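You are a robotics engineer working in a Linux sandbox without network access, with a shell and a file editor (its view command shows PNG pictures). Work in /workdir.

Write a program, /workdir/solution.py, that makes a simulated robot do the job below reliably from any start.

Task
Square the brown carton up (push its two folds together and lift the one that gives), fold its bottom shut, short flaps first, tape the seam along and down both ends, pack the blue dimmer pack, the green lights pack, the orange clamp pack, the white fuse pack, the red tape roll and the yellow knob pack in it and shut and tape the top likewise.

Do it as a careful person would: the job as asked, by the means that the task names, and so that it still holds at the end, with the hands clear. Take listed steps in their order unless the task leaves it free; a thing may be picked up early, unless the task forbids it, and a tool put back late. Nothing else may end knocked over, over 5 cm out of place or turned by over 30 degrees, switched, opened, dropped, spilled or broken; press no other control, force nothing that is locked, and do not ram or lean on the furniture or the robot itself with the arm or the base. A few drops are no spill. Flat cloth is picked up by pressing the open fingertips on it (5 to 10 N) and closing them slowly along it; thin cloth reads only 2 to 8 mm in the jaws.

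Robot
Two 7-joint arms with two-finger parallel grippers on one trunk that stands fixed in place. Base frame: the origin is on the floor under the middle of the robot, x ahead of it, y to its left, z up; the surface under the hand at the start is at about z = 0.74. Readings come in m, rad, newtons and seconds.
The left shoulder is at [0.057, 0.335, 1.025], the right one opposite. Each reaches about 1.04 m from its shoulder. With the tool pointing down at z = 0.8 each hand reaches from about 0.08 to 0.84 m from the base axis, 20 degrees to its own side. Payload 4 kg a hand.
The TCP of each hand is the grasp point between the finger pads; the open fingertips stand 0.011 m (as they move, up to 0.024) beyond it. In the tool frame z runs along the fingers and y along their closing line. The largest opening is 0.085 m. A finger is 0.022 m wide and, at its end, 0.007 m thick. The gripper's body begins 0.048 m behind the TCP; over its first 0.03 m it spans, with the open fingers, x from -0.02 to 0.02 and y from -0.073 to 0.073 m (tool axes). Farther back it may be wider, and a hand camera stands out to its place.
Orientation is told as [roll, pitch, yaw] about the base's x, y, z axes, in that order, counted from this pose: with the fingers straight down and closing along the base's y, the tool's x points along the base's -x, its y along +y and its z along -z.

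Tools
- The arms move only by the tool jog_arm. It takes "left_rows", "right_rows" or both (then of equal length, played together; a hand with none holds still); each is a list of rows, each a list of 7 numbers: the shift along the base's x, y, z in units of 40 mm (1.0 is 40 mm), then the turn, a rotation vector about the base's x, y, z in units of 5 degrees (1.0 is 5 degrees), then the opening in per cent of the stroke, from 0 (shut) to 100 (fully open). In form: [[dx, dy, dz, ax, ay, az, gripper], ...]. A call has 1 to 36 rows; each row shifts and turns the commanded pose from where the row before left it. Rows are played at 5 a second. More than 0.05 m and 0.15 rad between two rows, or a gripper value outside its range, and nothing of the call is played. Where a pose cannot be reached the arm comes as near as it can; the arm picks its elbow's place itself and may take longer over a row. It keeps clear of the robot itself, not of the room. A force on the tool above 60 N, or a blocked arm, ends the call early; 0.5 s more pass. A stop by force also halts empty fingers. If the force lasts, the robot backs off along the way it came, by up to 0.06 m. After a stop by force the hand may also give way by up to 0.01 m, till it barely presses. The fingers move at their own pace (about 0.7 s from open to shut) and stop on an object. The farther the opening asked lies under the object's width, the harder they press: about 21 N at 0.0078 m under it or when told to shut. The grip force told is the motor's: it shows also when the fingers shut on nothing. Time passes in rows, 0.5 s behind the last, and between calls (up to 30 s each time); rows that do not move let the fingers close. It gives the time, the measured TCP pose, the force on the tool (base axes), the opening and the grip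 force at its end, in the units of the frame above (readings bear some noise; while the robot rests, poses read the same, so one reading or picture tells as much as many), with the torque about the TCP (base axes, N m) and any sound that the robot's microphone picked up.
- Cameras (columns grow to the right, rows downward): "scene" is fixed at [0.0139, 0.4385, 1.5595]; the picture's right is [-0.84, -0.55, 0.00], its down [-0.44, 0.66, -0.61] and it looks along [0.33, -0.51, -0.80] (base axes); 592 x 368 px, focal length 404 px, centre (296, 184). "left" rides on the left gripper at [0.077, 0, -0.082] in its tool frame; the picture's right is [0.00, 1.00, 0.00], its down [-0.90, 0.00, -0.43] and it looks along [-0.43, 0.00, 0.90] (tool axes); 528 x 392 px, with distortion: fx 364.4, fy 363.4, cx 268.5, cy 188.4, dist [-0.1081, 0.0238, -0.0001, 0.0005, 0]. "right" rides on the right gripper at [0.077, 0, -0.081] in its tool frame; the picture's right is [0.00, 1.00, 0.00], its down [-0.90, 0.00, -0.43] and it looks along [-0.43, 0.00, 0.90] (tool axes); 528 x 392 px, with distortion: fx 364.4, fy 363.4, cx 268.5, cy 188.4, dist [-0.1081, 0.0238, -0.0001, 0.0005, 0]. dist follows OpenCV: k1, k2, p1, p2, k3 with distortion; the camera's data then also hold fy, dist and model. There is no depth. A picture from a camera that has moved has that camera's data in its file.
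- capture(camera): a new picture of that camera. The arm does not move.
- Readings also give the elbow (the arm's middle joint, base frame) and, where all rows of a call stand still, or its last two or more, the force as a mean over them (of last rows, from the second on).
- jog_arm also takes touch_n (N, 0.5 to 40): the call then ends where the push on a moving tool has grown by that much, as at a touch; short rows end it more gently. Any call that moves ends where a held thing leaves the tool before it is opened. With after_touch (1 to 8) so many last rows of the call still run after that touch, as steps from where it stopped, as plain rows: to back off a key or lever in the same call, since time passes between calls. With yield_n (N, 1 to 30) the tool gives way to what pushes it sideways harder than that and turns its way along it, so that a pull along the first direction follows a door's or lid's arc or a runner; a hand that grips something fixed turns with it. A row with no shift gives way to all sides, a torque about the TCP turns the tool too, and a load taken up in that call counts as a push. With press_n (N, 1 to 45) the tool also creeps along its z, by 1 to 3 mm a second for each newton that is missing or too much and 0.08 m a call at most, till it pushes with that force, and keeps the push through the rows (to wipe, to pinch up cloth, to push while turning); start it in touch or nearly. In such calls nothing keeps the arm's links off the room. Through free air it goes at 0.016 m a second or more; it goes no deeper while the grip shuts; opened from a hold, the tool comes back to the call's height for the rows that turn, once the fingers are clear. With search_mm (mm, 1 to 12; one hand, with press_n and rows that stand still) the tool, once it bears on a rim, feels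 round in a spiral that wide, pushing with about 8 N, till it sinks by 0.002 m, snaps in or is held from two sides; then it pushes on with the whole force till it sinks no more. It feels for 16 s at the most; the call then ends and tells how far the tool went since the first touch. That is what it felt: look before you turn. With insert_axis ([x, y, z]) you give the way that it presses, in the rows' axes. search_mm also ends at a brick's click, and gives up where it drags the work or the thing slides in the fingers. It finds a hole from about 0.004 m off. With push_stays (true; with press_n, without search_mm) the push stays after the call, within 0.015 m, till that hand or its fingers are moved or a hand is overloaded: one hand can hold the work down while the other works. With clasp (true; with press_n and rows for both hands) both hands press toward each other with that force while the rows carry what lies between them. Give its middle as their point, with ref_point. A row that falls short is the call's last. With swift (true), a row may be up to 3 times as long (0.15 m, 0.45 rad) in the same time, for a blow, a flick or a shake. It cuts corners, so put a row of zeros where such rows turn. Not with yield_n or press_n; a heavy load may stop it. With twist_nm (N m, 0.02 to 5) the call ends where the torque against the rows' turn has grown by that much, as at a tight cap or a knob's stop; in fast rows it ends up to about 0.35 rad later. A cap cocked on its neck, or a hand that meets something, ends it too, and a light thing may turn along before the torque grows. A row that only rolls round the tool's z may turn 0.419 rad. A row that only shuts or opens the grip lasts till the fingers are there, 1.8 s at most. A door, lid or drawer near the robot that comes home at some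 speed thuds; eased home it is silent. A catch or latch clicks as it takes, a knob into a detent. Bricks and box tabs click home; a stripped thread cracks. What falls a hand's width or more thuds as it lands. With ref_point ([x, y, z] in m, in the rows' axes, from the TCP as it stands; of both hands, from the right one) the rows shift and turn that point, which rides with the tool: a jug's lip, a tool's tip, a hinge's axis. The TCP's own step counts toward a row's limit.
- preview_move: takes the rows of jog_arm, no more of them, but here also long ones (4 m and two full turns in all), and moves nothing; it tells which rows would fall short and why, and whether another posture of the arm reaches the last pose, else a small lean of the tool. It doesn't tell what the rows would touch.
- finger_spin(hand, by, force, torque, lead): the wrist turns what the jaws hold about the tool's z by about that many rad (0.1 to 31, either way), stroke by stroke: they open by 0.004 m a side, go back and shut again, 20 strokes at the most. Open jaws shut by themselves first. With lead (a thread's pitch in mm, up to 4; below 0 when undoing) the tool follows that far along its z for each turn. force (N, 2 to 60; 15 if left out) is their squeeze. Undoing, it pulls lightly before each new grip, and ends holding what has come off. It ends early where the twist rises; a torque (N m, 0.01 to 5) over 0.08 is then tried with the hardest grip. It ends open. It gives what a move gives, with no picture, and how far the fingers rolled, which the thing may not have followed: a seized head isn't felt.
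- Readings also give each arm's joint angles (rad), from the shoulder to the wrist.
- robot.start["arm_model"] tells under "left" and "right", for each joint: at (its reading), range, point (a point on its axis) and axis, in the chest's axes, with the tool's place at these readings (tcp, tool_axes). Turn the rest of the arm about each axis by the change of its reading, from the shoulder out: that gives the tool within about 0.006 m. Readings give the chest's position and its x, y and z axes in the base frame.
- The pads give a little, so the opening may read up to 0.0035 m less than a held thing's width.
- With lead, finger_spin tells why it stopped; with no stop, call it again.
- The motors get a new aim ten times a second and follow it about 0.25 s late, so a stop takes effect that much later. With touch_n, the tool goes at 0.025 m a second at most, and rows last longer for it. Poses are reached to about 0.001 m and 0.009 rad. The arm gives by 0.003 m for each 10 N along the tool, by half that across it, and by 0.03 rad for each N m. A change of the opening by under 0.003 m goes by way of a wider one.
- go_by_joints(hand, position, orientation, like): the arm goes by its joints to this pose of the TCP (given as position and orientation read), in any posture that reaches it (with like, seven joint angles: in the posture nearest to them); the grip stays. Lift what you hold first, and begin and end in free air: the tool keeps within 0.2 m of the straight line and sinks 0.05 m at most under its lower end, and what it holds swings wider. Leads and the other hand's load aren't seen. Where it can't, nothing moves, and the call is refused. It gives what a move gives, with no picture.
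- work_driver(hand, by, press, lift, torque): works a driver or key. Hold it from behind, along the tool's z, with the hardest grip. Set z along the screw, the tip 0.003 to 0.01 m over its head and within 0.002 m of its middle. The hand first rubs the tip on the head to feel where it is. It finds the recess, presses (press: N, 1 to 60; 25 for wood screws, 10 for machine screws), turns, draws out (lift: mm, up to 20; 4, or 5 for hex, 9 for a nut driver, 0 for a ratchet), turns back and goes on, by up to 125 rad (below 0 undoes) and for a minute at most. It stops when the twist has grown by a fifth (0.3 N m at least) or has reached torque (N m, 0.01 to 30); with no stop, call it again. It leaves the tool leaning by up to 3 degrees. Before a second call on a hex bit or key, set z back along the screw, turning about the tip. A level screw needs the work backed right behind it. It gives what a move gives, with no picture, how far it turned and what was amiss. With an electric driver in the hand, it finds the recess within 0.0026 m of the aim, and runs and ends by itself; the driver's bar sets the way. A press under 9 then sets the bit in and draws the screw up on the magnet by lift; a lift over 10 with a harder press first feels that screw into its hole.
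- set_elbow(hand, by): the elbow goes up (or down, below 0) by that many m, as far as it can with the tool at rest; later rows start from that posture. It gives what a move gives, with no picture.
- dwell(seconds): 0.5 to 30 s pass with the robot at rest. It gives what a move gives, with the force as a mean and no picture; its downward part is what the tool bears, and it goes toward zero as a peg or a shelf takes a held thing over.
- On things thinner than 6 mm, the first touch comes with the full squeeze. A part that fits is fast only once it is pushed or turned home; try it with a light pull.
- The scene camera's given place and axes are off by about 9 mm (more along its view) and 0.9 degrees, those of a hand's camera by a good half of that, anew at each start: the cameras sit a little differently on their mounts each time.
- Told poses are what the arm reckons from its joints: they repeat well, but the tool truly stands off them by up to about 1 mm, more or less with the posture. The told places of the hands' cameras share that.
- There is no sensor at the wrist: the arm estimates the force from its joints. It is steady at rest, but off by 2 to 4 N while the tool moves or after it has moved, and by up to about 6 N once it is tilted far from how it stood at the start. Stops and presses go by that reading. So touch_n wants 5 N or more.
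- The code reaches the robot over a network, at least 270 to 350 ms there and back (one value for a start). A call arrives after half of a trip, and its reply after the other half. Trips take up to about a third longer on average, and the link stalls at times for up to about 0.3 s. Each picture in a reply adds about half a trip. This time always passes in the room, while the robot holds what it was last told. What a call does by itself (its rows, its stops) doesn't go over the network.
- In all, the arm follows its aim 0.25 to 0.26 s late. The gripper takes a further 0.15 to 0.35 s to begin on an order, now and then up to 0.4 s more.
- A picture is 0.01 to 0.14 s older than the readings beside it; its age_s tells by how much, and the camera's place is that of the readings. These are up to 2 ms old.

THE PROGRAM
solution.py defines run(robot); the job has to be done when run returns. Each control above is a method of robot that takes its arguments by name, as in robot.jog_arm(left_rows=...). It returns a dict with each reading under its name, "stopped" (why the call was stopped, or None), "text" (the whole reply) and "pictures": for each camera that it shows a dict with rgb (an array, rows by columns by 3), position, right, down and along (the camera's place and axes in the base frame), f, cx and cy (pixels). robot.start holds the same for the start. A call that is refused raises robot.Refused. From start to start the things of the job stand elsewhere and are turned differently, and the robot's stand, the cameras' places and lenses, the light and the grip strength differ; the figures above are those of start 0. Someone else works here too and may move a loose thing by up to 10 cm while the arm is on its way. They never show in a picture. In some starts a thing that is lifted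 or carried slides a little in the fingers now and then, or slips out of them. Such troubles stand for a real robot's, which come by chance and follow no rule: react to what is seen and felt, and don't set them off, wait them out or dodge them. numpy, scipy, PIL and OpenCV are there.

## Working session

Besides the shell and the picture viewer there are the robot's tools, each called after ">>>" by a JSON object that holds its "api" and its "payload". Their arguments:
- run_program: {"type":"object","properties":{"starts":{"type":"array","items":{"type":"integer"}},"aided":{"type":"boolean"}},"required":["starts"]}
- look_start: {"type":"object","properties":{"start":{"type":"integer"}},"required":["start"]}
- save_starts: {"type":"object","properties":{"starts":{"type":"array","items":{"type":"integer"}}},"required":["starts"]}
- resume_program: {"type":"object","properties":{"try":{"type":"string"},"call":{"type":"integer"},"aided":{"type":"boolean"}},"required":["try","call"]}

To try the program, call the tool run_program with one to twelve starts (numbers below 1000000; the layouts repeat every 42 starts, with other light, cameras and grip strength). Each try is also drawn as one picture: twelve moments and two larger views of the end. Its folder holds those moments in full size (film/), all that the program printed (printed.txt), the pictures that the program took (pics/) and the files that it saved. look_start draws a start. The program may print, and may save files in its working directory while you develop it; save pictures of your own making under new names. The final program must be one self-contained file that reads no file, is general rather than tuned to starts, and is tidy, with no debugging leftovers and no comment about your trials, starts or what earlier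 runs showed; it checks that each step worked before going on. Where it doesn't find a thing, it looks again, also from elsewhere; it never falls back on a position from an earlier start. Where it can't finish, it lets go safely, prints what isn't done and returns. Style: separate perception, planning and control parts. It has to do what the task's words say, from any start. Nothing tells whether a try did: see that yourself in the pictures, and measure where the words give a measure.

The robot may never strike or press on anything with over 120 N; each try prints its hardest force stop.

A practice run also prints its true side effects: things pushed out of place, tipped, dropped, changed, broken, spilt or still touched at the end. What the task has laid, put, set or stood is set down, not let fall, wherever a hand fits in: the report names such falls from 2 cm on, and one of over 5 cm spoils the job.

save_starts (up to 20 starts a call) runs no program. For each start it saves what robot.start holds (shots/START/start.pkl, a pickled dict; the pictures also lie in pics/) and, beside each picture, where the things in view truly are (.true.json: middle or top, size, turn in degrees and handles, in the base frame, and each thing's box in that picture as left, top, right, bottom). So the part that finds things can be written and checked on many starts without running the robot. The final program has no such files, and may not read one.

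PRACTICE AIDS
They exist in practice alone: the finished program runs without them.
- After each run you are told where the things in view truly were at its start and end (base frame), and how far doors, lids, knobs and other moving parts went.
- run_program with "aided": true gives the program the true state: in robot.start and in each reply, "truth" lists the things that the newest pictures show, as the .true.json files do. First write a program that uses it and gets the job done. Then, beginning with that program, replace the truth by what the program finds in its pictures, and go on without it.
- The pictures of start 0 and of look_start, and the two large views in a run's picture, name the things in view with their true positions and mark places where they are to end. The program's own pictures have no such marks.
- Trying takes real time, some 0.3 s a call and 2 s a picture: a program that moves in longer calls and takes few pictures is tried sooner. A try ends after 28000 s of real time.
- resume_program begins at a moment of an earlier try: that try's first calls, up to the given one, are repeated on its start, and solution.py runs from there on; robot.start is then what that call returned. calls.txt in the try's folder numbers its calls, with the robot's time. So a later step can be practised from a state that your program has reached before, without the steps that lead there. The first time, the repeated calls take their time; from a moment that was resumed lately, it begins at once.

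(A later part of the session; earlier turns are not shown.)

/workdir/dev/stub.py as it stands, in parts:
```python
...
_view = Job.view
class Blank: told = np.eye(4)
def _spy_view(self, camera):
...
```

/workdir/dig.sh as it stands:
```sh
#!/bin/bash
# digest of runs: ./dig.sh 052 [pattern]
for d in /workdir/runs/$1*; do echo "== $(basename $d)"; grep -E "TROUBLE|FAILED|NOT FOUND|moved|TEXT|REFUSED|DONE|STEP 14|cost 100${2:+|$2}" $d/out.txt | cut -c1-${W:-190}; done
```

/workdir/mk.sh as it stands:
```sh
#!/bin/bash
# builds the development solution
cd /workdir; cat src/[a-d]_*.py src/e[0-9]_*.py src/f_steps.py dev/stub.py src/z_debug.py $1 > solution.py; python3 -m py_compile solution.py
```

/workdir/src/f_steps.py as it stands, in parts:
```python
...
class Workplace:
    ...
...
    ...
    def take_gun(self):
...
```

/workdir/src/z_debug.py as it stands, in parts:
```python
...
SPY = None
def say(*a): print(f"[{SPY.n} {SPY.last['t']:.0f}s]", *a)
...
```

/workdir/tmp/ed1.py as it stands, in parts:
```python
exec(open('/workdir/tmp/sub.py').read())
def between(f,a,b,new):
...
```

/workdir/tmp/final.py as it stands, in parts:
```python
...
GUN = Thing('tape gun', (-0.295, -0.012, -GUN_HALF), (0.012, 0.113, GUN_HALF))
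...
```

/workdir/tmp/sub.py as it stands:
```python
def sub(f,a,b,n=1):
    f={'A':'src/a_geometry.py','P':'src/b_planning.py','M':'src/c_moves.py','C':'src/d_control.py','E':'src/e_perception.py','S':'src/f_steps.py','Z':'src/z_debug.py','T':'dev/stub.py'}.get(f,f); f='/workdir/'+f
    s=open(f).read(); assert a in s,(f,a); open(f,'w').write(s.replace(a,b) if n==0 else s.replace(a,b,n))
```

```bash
            if find_table():
                break
        else:
            raise Trouble("the table's corner is not to be seen")
        for yaw, pitch in ((90, 0), (180, 10), (-90, 0), (0, -20)):
            x, y = self.room.front_x + 0.2, self.room.wall_y
            look(left=(x, y + 0.83, yaw, pitch), right=(x, y + 0.36, -yaw, pitch))
        for hand in HANDS:
            self.mounts[hand] = mount_error(views[hand])
            for view in views[hand]:
                view.pose = view.told @ self.mounts[hand]
        find_table()
        self.find_things(views['left'][-5:], views['right'][-5:])

    def find_things(self, left, right):
        """Search the views of each side for what stands there; what they don't show gets a look of its own."""
        def search(thing, views, near, reach, turn):
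            fit = locate(thing, views, near, reach, turn)
            self.note(thing, fit.pose if fit else near)
            return fit.pose if fit else self.find(thing, turn=turn)

        x, y = self.room.front_x, self.room.wall_y
        self.room.put('clutter', frame((x + 0.45, y + 1.2, TABLE_Z)), (0.34, 0.44, 0.18))
        leaflet = search(LEAFLET, left + right, stand(x + 0.36, y + 0.53, 0, LEAFLET), (0.1, 0.15), 20)
        self.room.put(LEAFLET.name, leaflet @ frame(R=ry(LEAN)) @ frame((0.06, 0, 0.14)), (0.12, 0.44, 0.34))
        search(FLAT, left + right, stand(x + 0.18, y + 0.62, 0, FLAT), (0.12, 0.2), 40)
        search(GUN, right, stand(x + 0.35, y + 0.2, 0, GUN), (0.15, 0.17), 45)
        board = search(GOODS_BOARD, left, stand(x + 0.18, y + 0.87, 45, GOODS_BOARD), (0.13, 0.17), 90)
        for good in GOODS:
            search(good, left, stand(*place(board)[:2], 0, good, TABLE_Z + BOARD), (0.17, 0.17), 90)

    # -------- choosing where to work

    def clearance(self, thing, pose):
        """Cost of the thing standing so near to other things, or to the table's edge."""
        points = apply(pose, thing.low + thing.size * np.array(list(itertools.product(np.linspace(0, 1, 5), repeat=3))))
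        gap = self.room.gap(np.column_stack([points, np.zeros(len(points))]), ('table', 'carton')).min()
        return shortfall(gap, 0.04, 0.008, 0.03) + shortfall(points[:, 0].min() - self.room.front_x, 0.025, -0.01, 0.03)

    def easiest(self, thing, spots, costs, count=1):
        """The best spots for the carton: `costs` yields, part by part, the cost of the work at a spot."""
        best = []
        for pose in spots:
            total, bound = self.clearance(thing, pose), best[-1][0] if len(best) == count else BARRED
            for cost in costs(pose) if total < bound else ():
                total += cost
                if total >= bound:
                    break
            if total < bound:
                best = sorted(best + [(total, pose)], key=lambda pair: pair[0])[:count]
        if not best:
            raise Trouble('there is no room on the table that the arms reach')
        return [pose for _, pose in best]

    def spots(self, thing, yaws):
        xs = self.room.front_x + np.arange(0.1, 0.3, 0.02)
        ys = self.room.wall_y + np.arange(0.38, 0.72, 0.025)
        return [stand(x, y, yaw, thing) for x in xs for y in ys for yaw in yaws]

    def station(self, thing):
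        """Where the carton is best shut and taped."""
        tape = taping()
        moves = [short_flaps(self.shape, thing is TUBE), straddling(), steadying(), long_flaps(self.shape),
                 reaching_sides() if thing is TUBE else keeping_short_flaps()]

        def costs(pose):
            if thing is OPEN:
                yield max(shortfall(outside(thing, pose, place(self.poses[good.name])), 0.11, 0.05, 0.04) for good in GOODS)
            yield 2 * self.planner.ease_of(placed(tape, pose), ('carton', 'tape gun'), GUN_LOAD)
            for move in moves:
                yield self.planner.ease_of(placed(move, pose), ('carton',))

        def tape_cost(pose):
            return self.planner.rate_pair(placed(starting_tape(), pose), ('carton', 'tape gun'), {'left': NO_LOAD, 'right': GUN_LOAD})

        return min(self.easiest(thing, self.spots(thing, range(0, 71, 5)), costs, 12), key=lambda pose: sum(costs(pose)) + tape_cost(pose))

    # -------- holding things, and mishaps

    def grip(self, ways, width, opening=0):
        """Come down round a thing from above, and shut the fingers on it."""
        hand, = ways
        self.arms.follow(ways, 'above').play()
        if self.arms.follow(ways, 'grip', 0.05).play(touch_n=12):
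            raise Trouble('the fingers meet something on their way down')
        self.arms.grasp(hand, width, opening)
        report(self.arms, 'gripped')

    def put_back(self):
        """Set what a hand holds down where it belongs."""
        arms = self.arms
        for hand in list(arms.holding):
            thing, home, way, opening = self.loan
            ways = self.approach({hand: [way]}, ('table', thing.name, *AMONG_GOODS))
            arms.follow(ways, 'above', 0.12).follow(ways, 'lower', 0.04)
            arms.release(hand, opening)
            arms.follow(ways, 'clear').play()
            self.note(thing, home)
            self.loan = None

    def recover(self):
        self.arms.draw_back()
        with contextlib.suppress(Lost):
            self.put_back()

    def give_up(self):
        """Leave the hands empty and clear; what can't be put back is lowered till it rests."""
        with contextlib.suppress(Trouble):
            self.recover()
        with contextlib.suppress(Trouble):
            for hand in list(self.arms.holding):
                aim = self.arms.aim[hand]
                self.arms.move({hand: raised(aim, TABLE_Z - place(aim)[2])}, 0.05, touch_n=8)
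                self.arms.release(hand, STROKE)
                self.arms.draw_back()
            self.park(*HANDS)

    @contextlib.contextmanager
    def changing(self, thing, goal):
        """Round a move that is to leave the carton as `thing` at `goal`: afterwards, see that it isn't rather as it was."""
        before, was = self.carton, self.box
        try:
            yield
        except Trouble as trouble:
            say('TROUBLE in a move', trouble)
            self.recover()
        self.note(thing, goal)
        try:
            self.find(thing)
        except Trouble:
            self.note(before, was)
            raise
        rival = locate(before, [self.sight], was, (0.115, 0.115), 25)
        if rival and rival.edges > self.fit.edges + 0.05:
            self.note(before, rival.pose, rival.shape)
            raise Trouble('the carton is still as it was')


class Job(Workplace):
    """The steps of the job. Each sees to it that it worked, and can be taken up again after a mishap."""

    # -------- squaring and moving the carton

    def lay_ready(self):
        """Slide the flat carton to where there is room to square it."""
        move = squaring()
        for _ in range(TRIES):
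            flat = self.find(FLAT)
            spots = [flat] + [stand(self.room.front_x + x, self.room.wall_y + y, 0, FLAT)
                              for x in np.arange(0.12, 0.22, 0.015) for y in np.arange(0.55, 0.68, 0.015)]

            def costs(pose):
                yield self.clearance(LYING, pose @ SQUARED) + (0 if pose is flat else 0.6) + abs(yaw_of(pose)) / 12
                yield self.planner.ease_of(placed(move, pose), ('carton', 'table'))

            goal, = self.easiest(FLAT, spots, costs)
            if offset(goal, flat) < 0.012:
                return
            ways = self.reach_for(FLAT, lambda pose: dragging(pose, goal), ('carton', 'table'), STROKE)
            self.arms.follow(ways, 'above').follow(ways, 'press', 0.04).play()
            report(self.arms, 'pressed')
            self.arms.follow(ways, 'drag', 0.08, 0.3).pause(ways, 1).follow(ways, 'clear', 0.15).play()
            self.note(FLAT, goal)
        raise Trouble('the flat carton does not slide into place')

    def push_folds(self):
        """Push the folds together, at another height if need be, till the force tells that one gives."""
        arms = self.arms
        for higher in (0, 0.0015, -0.0015, 0.003):
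            self.lay_ready()
            ways = self.reach_for(FLAT, lambda pose: placed(squaring(higher), pose), ('carton', 'table'),
                                  {'left': CLASP_OPENING, 'right': STROKE})
            across = self.box[:3, 1]
            arms.follow(ways, 'above').follow(ways, 'down', 0.06).play()
            report(arms, 'down')
            idle = arms.squeeze(across)
            arms.follow(ways, 'push', 0.03).play()
            report(arms, 'push')
            arms.follow(ways, 'open', 0.03).play()
            report(arms, 'open')
            if 3 < arms.squeeze(across) - idle < 28:
                return ways
            arms.move({h: shifted(arms.aim[h], across * 0.04 * SIDE[h]) for h in HANDS}, 0.06)
            arms.follow(ways, 'hover').play()
        raise Trouble('its fold does not rise')

    def square_up(self):
        ways = self.push_folds()
        with self.changing(LYING, self.box @ SQUARED):
            self.arms.follow(ways, 'rise', 0.07).follow(ways, 'level', 0.05, 0.5).follow(ways, 'leave')
            self.arms.follow(ways, 'over', 0.07).pause(HANDS, 10).follow(ways, 'back', 0.1).play()

    def carry(self, moves, thing):
        """Do a two-handed carry, after which the carton should be `thing`."""
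        arms = self.arms
        ways = self.reach_for(self.carton, moves, ('carton',), CLASP_OPENING)
        with self.changing(thing, ways['left'].goal):
            arms.follow(ways, 'near').follow(ways, 'clasp', 0.05).play()
            report(arms, 'clasped')
            arms.follow(ways, 'course', 0.12, 0.5).follow(ways, 'land', 0.04).play()
            report(arms, 'landed')
            arms.follow(ways, 'part', 0.05).follow(ways, 'clear').play()

    def stand_up(self):
        station = self.station(TUBE)

        def costs(pose):
            yield 3 * norm(place(pose) - place(station)) + 3 * norm(place(pose) - place(self.box))
            yield self.planner.ease_of(standing_up(self.box, pose), ('carton',))

        if self.carton is LYING:
            goals = self.easiest(TUBE, self.spots(TUBE, (85,)), costs, 3)
            self.carry(lambda pose: [standing_up(pose, goal) for goal in goals], TUBE)
        self.swing_to(station)

    def turn_over(self):
        def costs(pose):
            yield 3 * norm(place(pose) - place(self.box)) + self.clearance(TUBE, pose @ frame(R=ry(90)))
            yield self.planner.ease_of(turning_over(self.box, pose), ('carton',))

        if self.carton is BOTTOM_TAPED:
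            middles = self.easiest(BOTTOM_TAPED, self.spots(BOTTOM_TAPED, (-20, -5, 10, 25)), costs, 3)
            self.carry(lambda pose: [turning_over(pose, middle) for middle in middles], OPEN)
        self.swing_to(self.station(OPEN))
        self.spread_long_flaps()

    def swing_to(self, goal):
        arms, lift = self.arms, 0.01 if self.carton.shut else 0.03
        for _ in range(TRIES):
            ways = self.reach_for(self.carton, lambda pose: swinging(pose, goal, lift), ('carton',), 0.045)
            hand, = ways
            arms.follow(ways, 'pinch', 0.1).play()
            try:
                arms.grasp(hand, CARD)
                report(arms, 'pinched')
                arms.follow(ways, 'lift', 0.05).follow(ways, 'course', 0.1, 0.5).follow(ways, 'land', 0.05).play()
                self.note(self.carton, goal)
            finally:
                arms.release(hand, 0.04)
            arms.follow(ways, 'clear').play()
            if offset(self.find(self.carton), goal) < 0.03:
                return
        raise Trouble('the carton does not come to where it can be shut')

    # -------- the flaps

    def look_at_carton(self, state):
        self.note(state, self.box)
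        self.park('right')
        self.find(state, ('left',))

    def spread_long_flaps(self):
        ways = self.reach_for(self.carton, lambda pose: placed(spreading(self.shape), pose), ('carton',), 0)
        self.arms.follow(ways, 'inside', 0.1).follow(ways, 'spread', 0.06).pause(HANDS, 3).play()
        report(self.arms, 'spread')
        self.arms.follow(ways, 'back', 0.12).play()
        self.look_at_carton(self.carton)

    def fold(self, state, push):
        """Push flaps in, again if need be, till the carton is seen in the state wanted."""
        for _ in range(TRIES):
            push()
            self.look_at_carton(state)
            if (self.shape - usual_shape(state))[1:].min() > -22:
                return
        raise Trouble('its flaps do not stay folded')

    def push_short_flaps(self):
        """Both hands push at once, so that the light carton stays where it is."""
        arms, caught = self.arms, False
        for _ in range(TRIES):
            if caught or self.shape[2::2].max() > -3:
                self.spread_long_flaps()
            ways = self.reach_for(self.carton, lambda pose: placed(short_flaps(self.shape, not self.carton.shut), pose), ('carton',), 0)
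            arms.follow(ways, 'beside').play()
            caught = arms.follow(ways, 'start').play(touch_n=12)
            report(arms, 'start')
            if not caught:
                arms.follow(ways, 'fold', 0.07).pause(HANDS, 20).follow(ways, 'back', 0.12).play()
                return
            arms.follow(ways, 'beside', 0.06).follow(ways, 'hover').play()
        raise Trouble('its short flaps catch on the long ones')

    def push_flaps(self, ways):
        return self.arms.follow(ways, 'beside').follow(ways, 'start', 0.07).follow(ways, 'fold', 0.07)

    def push_long_bottom_flaps(self):
        ways = self.reach_for(self.carton, lambda pose: placed(long_flaps(self.shape), pose), ('carton',), 0)
        self.push_flaps(ways).pause(HANDS, 10).follow(ways, 'back', 0.12).play()

    def push_long_top_flaps(self):
        """The left hand keeps the short flaps down till the first long one lies on them."""
        arms = self.arms
        keep = self.reach_for(self.carton, lambda pose: placed(keeping_short_flaps(), pose), ('carton',), STROKE, ('left',))
        arms.follow(keep, 'press', 0.08).play()
        report(arms, 'kept')
        right = self.approach(placed(long_flaps(self.shape, ('right',)), self.box), ('carton',), 0, busy=keep)
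        self.push_flaps(right).follow(keep, 'hover', 0.15).play()
        left = self.approach(placed(long_flaps(self.shape, ('left',)), self.box), ('carton',), 0, busy=right)
        self.push_flaps(left).pause(left, 10).play()
        report(arms, 'long')
        arms.follow({**left, **right}, 'back', 0.12).play()

    # -------- the tape

    def take_gun(self):
        """If the gun has slipped away before, it is still to go back where it lay at first."""
        arms = self.arms
        self.find(GUN, ('right',))
        ways = self.reach_for(GUN, lambda pose: placed(taking_gun(), pose), ('tape gun', 'table'), GUN_OPENING, ('right',))
        home = self.loan.home if self.loan and self.loan.thing is GUN else self.poses[GUN.name]
        self.loan = Loan(GUN, home, laying_gun().at(home), GUN_OPENING)
        self.grip(ways, HANDLE, HANDLE - 0.0035)
        arms.follow(ways, 'swivel', 0.05).play()
        arms.grasp('right', HANDLE)
        arms.follow(ways, 'lift', 0.1).play()
        report(arms, 'lifted')
        self.room.drop(GUN.name)
        arms.load['right'] = GUN_LOAD

    def press_on(self, goal, inward, lag):
        """Move the gun to `goal`, and on till its roller lags so far behind its aim. Returns the extra shift."""
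        extra = 0.0
        for _ in range(TRIES):
            self.arms.move({'right': shifted(goal, inward * extra)}, 0.03)
            missing = lag - self.arms.lag('right', place(inverse(GUN_GRIP))) @ inward
            say('lag', round(lag - missing, 4), round(extra, 4))
            if abs(missing) < 0.0015:
                break
            extra = np.clip(extra + missing, -0.006, 0.012)
        return frame(inward * extra)

    def run_tape(self, hold, gun):
        """The left hand holds the flaps down ahead of the gun at first, and steadies the carton behind it later."""
        arms, box = self.arms, self.box
        along, across = box[:3, 0], box[:3, 1]
        middle, near = gun.then
        arms.move({'left': hold['press'][0]}, 0.06)
        report(arms, 'straddled')
        arms.move({'right': gun['beside']}, 0.08)
        arms.heard.clear()
        extra = self.press_on(gun['press'][0], -along, 0.0095)
        report(arms, 'far')
        arms.add({'right': extra @ gun['leg']}, 0.04).add({'right': extra @ gun['corner']}, 0.03).move({'right': gun['along']}, 0.05)
        report(arms, 'half')
        arms.add({'left': [raised(arms.aim['left'], 0.035), shifted(raised(arms.aim['left'], 0.06), across * 0.18)]}, 0.15)
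        arms.set_elbow_for('right', middle, ('carton',))
        arms.move({'right': middle['along']}, 0.05, 0.3)
        report(arms, 'along')
        arms.set_elbow_for('right', near, ('carton',))
        steady = self.approach(placed(steadying(), box), ('carton',), HOLD_OPENING)
        arms.follow(steady, 'press', 0.05).play()
        report(arms, 'steadied')
        arms.move({'right': near['corner']}, 0.03)
        extra = self.press_on(near['press'][0], along, 0.006)
        report(arms, 'near')
        arms.move({'right': extra @ near['leg']}, 0.03)
        report(arms, 'leg')
        say('HEARD', ''.join(sound[0] for sound in arms.heard))
        arms.heard.clear()
        for pose in near['cut']:
            if 'snap' not in arms.heard:
                arms.move({'right': extra @ pose}, 0.03, 0.2)
                report(arms, 'cut')
        arms.add({'right': near['leave']}, 0.06).follow(steady, 'hover', 0.1).play()
        say('HEARD', arms.heard)

    def tape(self, thing):
        self.take_gun()
        ways = self.reach_for(self.carton, lambda pose: placed(starting_tape(), pose), ('carton',), {'left': STRADDLE_OPENING, 'right': 0})
        with self.changing(thing, self.box):
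            self.run_tape(ways['left'], ways['right'])
            self.note(thing, self.box)
            self.park('left')
            self.put_back()
        self.check_tape()

    def check_tape(self):
        """The tape has to lie along the seam, and down each end that a hand's camera can get a view of."""
        if seam_taped(self.sight, self.box) < 0.7:
            raise Trouble('the tape does not lie along the seam')
        for end in (1, -1):
            point, out = apply(self.box, (end * END, 0, RIM - 0.02)), self.box[:3, 0] * end
            for hand in self.arms.approach([viewing(h, point, 0.24, yaw_of(self.box) + 90, out) for h in HANDS], opening=STROKE) or ():
                if leg_length(self.view(hand), self.box, end) < 0.03:
                    raise Trouble('the tape does not run down both ends')

    # -------- the goods

    def take(self, good):
        """Take a good and bring it over its place in the carton. Returns the hand's way on from there."""
        def moves(pose):
            ways = packing(good, pose, self.box)
            for way in ways:
                way.cost += self.planner.squeeze([way[stage][0] for stage in ('hover', 'grip')], ('table', *AMONG_GOODS))
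            return [{hand: ways} for hand in HANDS]

        arms, width = self.arms, good.size[1]
        ways = self.reach_for(good, moves, ('carton', *AMONG_GOODS), width + 0.024)
        (hand, way), = ways.items()
        self.loan = Loan(good, self.poses[good.name], setting_down(way['grip']), width + 0.024)
        self.grip(ways, width)
        arms.follow(ways, 'lift', 0.15).follow(ways, 'up').follow(ways, 'over').play()
        view = self.view(hand)
        view.hide_hull(apply(arms.pose(hand) @ inverse(good_grip(good)), 1.15 * good.corners))
        if moved_by(OPEN, [view], self.box, self.shape) > 0.02:
            self.park(hand)
            ways = self.approach({hand: putting(good, self.find(OPEN))}, ('carton',))
        return ways

    def pack(self, good):
        arms, ways = self.arms, self.take(good)
        (hand, way), = ways.items()
        with contextlib.suppress(Lost):
            if arms.follow(ways, 'put', 0.05).play(touch_n=10) and norm(place(arms.pose(hand)) - place(way['put'][0])) > 0.015:
                arms.follow(ways, 'over', 0.1).play()
                raise Trouble('something is in its way in the carton')
        report(arms, 'put')
        arms.release(hand, good.size[1] + 0.01)
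        arms.follow(ways, 'clear', 0.15).play()
        slot = self.box @ good.slot
        if not (lies_at(good, self.view(hand), slot) or lies_at(good, self.look_at(OPEN, self.box), slot)):
            raise Trouble('it is not to be seen in the carton')
        self.room.drop(good.name)

    # -------- the whole job

    def steps(self):
        step = functools.partial
        return [('find the things', self.survey),
                ('square the carton up', self.square_up),
                ('stand it bottom up', self.stand_up),
                ('fold the short bottom flaps', step(self.fold, BOTTOM_BEGUN, self.push_short_flaps)),
                ('fold the long bottom flaps', step(self.fold, BOTTOM_FOLDED, self.push_long_bottom_flaps)),
                ('tape the bottom', step(self.tape, BOTTOM_TAPED)),
                ('turn the carton over', self.turn_over),
                *((f'pack the {good.name}', step(self.pack, good)) for good in GOODS),
                ('fold the short top flaps', step(self.fold, TOP_BEGUN, self.push_short_flaps)),
                ('fold the long top flaps', step(self.fold, TOP_FOLDED, self.push_long_top_flaps)),
                ('tape the top', step(self.tape, TOP_TAPED)),
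                ('take the hands away', step(self.park, *HANDS))]

    def do(self, name, step):
        """Do a step; after a mishap, take it up again."""
        for _ in range(TRIES):
            try:
                return step()
            except Trouble as trouble:
                print(f'Trying again to {name}: {trouble}.')
                say('TROUBLE', [f.name for f in traceback.extract_tb(trouble.__traceback__)][1:])
                report(self.arms)
                self.recover()
        return step()


def run(robot):
    job = Job(robot)
    steps = job.steps()
    for i, (name, step) in enumerate(steps):
        try:
            job.do(name, step)
        except (Trouble, robot.Refused) as trouble:
            job.give_up()
            print(f'Could not {name}: {trouble}. Not done: {"; ".join(name for name, _ in steps[i:])}.')
            return
    print('The carton is packed, shut and taped.')
E
cat > tmp/ed2.py <<'E'
exec(open('/workdir/tmp/ed1.py').read().split("sub('A','import copy")[0])
sub('A',"""Good('yellow knob pack', (0.046, 0.046, 0.028), 0.061, 0.04))
""","""Good('yellow knob pack', (0.046, 0.046, 0.028), 0.061, 0.04))
AMONG_GOODS = (GOODS_BOARD.name, *(good.name for good in GOODS))
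SQUARED = frame((0, -0.11, WIDTH / 2 + CARD), rz(90) @ rx(-90))     # where the squared carton lies, from the flat one
""")
between('dev/stub.py','def in_hand','def mount_error','''_lies_at = lies_at
def lies_at(good, view, pose):
    if SPY.mock: return True
    log_look('packed', [view], thing=good.name, near=pose @ inverse(good.slot)); t = TRUTH.get(good.name); out = _lies_at(good, view, pose)
    say('packed' if out else 'NOT PACKED', good.name, *((((apply(inverse(pose), t['centre']) * 1000).round(0), '%.0f' % wrap(t['yaw'] - yaw_of(pose), 180), t['tilt'])) if t else ()))
    return out
''')
sub('T',"_locate, _moved_by, _in_hand, _mount_error, _front, _end = locate, moved_by, in_hand, mount_error,","_locate, _moved_by, _mount_error, _front, _end = locate, moved_by, mount_error,")
between('dev/stub.py','def seam_taped','_view = ','''def seam_taped(view, box):
    if SPY.mock: return 1
    log_look('tape', [view], near=box); out = _seam(view, box); say('SEAM %.2f' % out); return out
def leg_length(view, box, end):
    if SPY.mock: return 0.05
    log_look('leg', [view], near=box, end=end); out = _leg(view, box, end); say('LEG %d %.3f' % (end, out)); return out
_run_tape = Job.run_tape
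def _spy_tape(self, hold, gun):
    def true_grip():
        if SPY.mock or not TRUTH: return
        SPY.capture(camera='right'); G = self.arms.pose('right') @ inverse(GUN_GRIP); g = TRUTH['blue tape gun']; c = apply(inverse(G), g['centre']); h = apply(inverse(G), g['handles'][0])
        a = atan2(h[2] - c[2], c[0] - h[0]); m = (c + h) / 2; T = inverse(frame([m[0], 0, m[2]], ry(a)) @ frame([0.1885, 0, 0])) @ GUN_GRIP
        say('GRIP %s %.1f' % (((place(T) - place(GUN_GRIP)) * 1000).round(), np.degrees(turn_between(GUN_GRIP, T)[1])), SPY.n - g['at'])
    true_grip(); _run_tape(self, hold, gun); true_grip()
Job.run_tape = _spy_tape
_squeeze = Arms.squeeze; _flip = itertools.cycle((0, 10))
Arms.squeeze = lambda self, axis: next(_flip) if SPY.mock else _squeeze(self, axis)
''')
sub('T',"if out > 0.004 or fit.edges < 0.2 or T is not None and norm(error(thing, pose, T)) > 4:","if out > (0.009 if isinstance(thing, Carton) else 0.004) or T is not None and norm(error(thing, pose, T)) > 7:")
sub('Z',"grip=job.grip,","")
sub('Z'," job.grip = d['grip'];","")
sub('Z',"job.do(step) if name.startswith('pack') else step()","job.do(name, step)")
sub('Z',"if extra or r['stopped']:","if (extra or r['stopped']) and not (len(extra) == 1 and 'left the tool' in extra[0] and k.get('left_rows', [[0]])[0][-1] in (0, 100)):")
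sub('Z',"    if best[0] > float(os.environ.get('SHOW', 2.5)) * len(ways):","    if best[0] > float(os.environ.get('SHOW', 2.5)) * len(ways) and not (best[1] is None and caller[-1] in ('take', 'check_tape', 'look_at')):")
E
python3 tmp/ed2.py; ./mk.sh; cat > final.sh <<'E'
#!/bin/bash
# builds the final solution
cd /workdir; cat src/[a-d]_*.py src/e[0-9]_*.py src/f_steps.py | grep -vE "^\s*(say|report)\(" | sed -e 's/except Trouble as trouble:\(\s*\)$/&/' > tmp/final.py
python3 - <<'P'
s=open('/workdir/tmp/final.py').read()
s=s.replace("except Trouble as trouble:\n            self.recover()","except Trouble:\n            self.recover()")
open('/workdir/tmp/final.py','w').write(s)
P
cp tmp/final.py ${1:-solution.py}; python3 -m py_compile tmp/final.py; grep -nE "\bsay\(|report\(|SPY|traceback" tmp/final.py; wc -l tmp/final.py
E
chmod +x final.sh; ./final.sh tmp/final2.py; (./dry.sh 19 > tmp/d19.txt 2>&1 &) ; ./dry.sh 54 2>&1 | grep -v "HEARD" | tail -40; sleep 20; tail -5 tmp/d19.txt
```

```text
2153 tmp/final.py
===== 54
[0 0s] STEP 0 find the things call 0 cpu 0 real 0
[20 34s] STEP 1 square the carton up call 20 cpu 2 real 2
[22 37s]   spot lay_ready 0.1s [ 0.498 -0.144] 0 0.0 [0.6 0. ]
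[29 48s]   spot lay_ready 0.0s [ 0.498 -0.144] 0 0.0 [0. 0.]
[40 87s] STEP 2 stand it bottom up call 40 cpu 4 real 3
[40 87s]   spot station 1.9s [ 0.468 -0.094] 30 1.9 [1.  1.2 0.  0.  0.  0. ]
[40 87s]   spot stand_up 3.6s [ 0.468 -0.119] 85 0.0 [0.5 0.2]
[60 130s] STEP 3 fold the short bottom flaps call 60 cpu 20 real 20
[83 186s] STEP 4 fold the long bottom flaps call 83 cpu 30 real 30
[90 209s] STEP 5 tape the bottom call 90 cpu 32 real 32
[133 311s] STEP 6 turn the carton over call 133 cpu 34 real 34
[133 311s]   spot turn_over 6.5s [ 0.508 -0.094] -5 0.0 [0.1 0.4]
  MOCK left miss 0.021 margin 0.30
  MOCK left miss 0.021 margin 0.56
[147 346s]   spot station 4.3s [ 0.508 -0.169] 20 0.0 [0.  0.  0.6 0.  0.  0.  0. ]
[164 383s] STEP 7 pack the blue dimmer pack call 164 cpu 61 real 61
[171 395s] FAILED on.py", line 2350, in main
    save(i, job); say('STEP', i, name, 'call', SPY.n, 'cpu %.0f real %.0f' % (time.process_time(), time.time() - T0)); job.do(name, step)
                                                                                                                       ~~~~~~^^^^^^^^^^^^
  File "solution.py", line 2162, in do
    return step()
  File "solution.py", line 2127, in pack
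    arms, ways = self.arms, self.take(good)
                            ~~~~~~~~~^^^^^^
  File "solution.py", line 2120, in take
    view.hide_hull(apply(arms.pose(hand) @ inverse(good_grip(good)), 1.15 * good.corners))
    ^^^^^^^^^^^^^^
AttributeError: 'Blank' object has no attribute 'hide_hull'

  File "solution.py", line 2120, in take
    view.hide_hull(apply(arms.pose(hand) @ inverse(good_grip(good)), 1.15 * good.corners))
    ^^^^^^^^^^^^^^
AttributeError: 'Blank' object has no attribute 'hide_hull'
```

```bash
cd /workdir; cat > tmp/ed3.py <<'E'
exec(open('/workdir/tmp/sub.py').read())
sub('T',"class Blank: told = np.eye(4)","class Blank: told = np.eye(4); hide_hull = id")
sub('S',"            say('TROUBLE in a move', trouble)\n","            print(f'A move was cut short: {trouble}.')\n")
sub('S','''    def check_tape(self):''','''    def fetch_gun_back(self):
        """Only needed if the gun has slipped from the hand."""
        if self.loan and self.loan.thing is GUN:
            self.take_gun()
            self.put_back()

    def check_tape(self):''')
sub('S',"""                ('take the hands away'""","""                ('put the tape gun back', self.fetch_gun_back),
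                ('take the hands away'""")
sub('S',"""                ('turn the carton over'""","""                ('put the tape gun aside', self.fetch_gun_back),
                ('turn the carton over'""")
E
python3 tmp/ed3.py; cat > final.sh <<'E'
#!/bin/bash
# builds the final solution
cd /workdir; cat src/[a-d]_*.py src/e[0-9]_*.py src/f_steps.py | grep -vE "^\s*(say|report)\(" > tmp/final.py
cp tmp/final.py ${1:-solution.py}; python3 -m py_compile tmp/final.py; grep -nE "\bsay\(|report\(|SPY|traceback" tmp/final.py; wc -l tmp/final.py
E
sed -i 's/TROUBLE|FAILED|NOT FOUND|moved|TEXT|REFUSED|DONE|STEP 14|cost 100/TROUBLE|Trying|cut short|FAILED|NOT |moved|TEXT|REFUSED|DONE|cost 100/' dig.sh
./mk.sh; (./dry.sh 19 > tmp/d19.txt 2>&1 &) ; ./dry.sh 54 2>&1 | grep -v "HEARD" | tail -18; sleep 5; tail -3 tmp/d19.txt; python3 -m pyflakes tmp/final2.py 2>&1 | head
```

```text
[133 311s] STEP 6 put the tape gun aside call 133 cpu 36 real 36
[133 311s] STEP 7 turn the carton over call 133 cpu 36 real 36
[133 311s]   spot turn_over 6.7s [ 0.508 -0.094] -5 0.0 [0.1 0.4]
  MOCK left miss 0.021 margin 0.30
  MOCK left miss 0.021 margin 0.56
[147 346s]   spot station 4.1s [ 0.508 -0.169] 20 0.0 [0.  0.  0.6 0.  0.  0.  0. ]
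[164 383s] STEP 8 pack the blue dimmer pack call 164 cpu 60 real 61
[175 404s] STEP 9 pack the green lights pack call 175 cpu 61 real 61
[186 426s] STEP 10 pack the orange clamp pack call 186 cpu 62 real 62
[197 447s] STEP 11 pack the white fuse pack call 197 cpu 62 real 62
[208 468s] STEP 12 pack the red tape roll call 208 cpu 62 real 62
[219 487s] STEP 13 pack the yellow knob pack call 219 cpu 63 real 63
[230 507s] STEP 14 fold the short top flaps call 230 cpu 63 real 63
[247 549s] STEP 15 fold the long top flaps call 247 cpu 65 real 65
[258 585s] STEP 16 tape the top call 258 cpu 66 real 66
[304 690s] STEP 17 put the tape gun back call 304 cpu 68 real 68
[304 690s] STEP 18 take the hands away call 304 cpu 68 real 68
[306 699s] DONE
python3.13: No module named pyflakes
```

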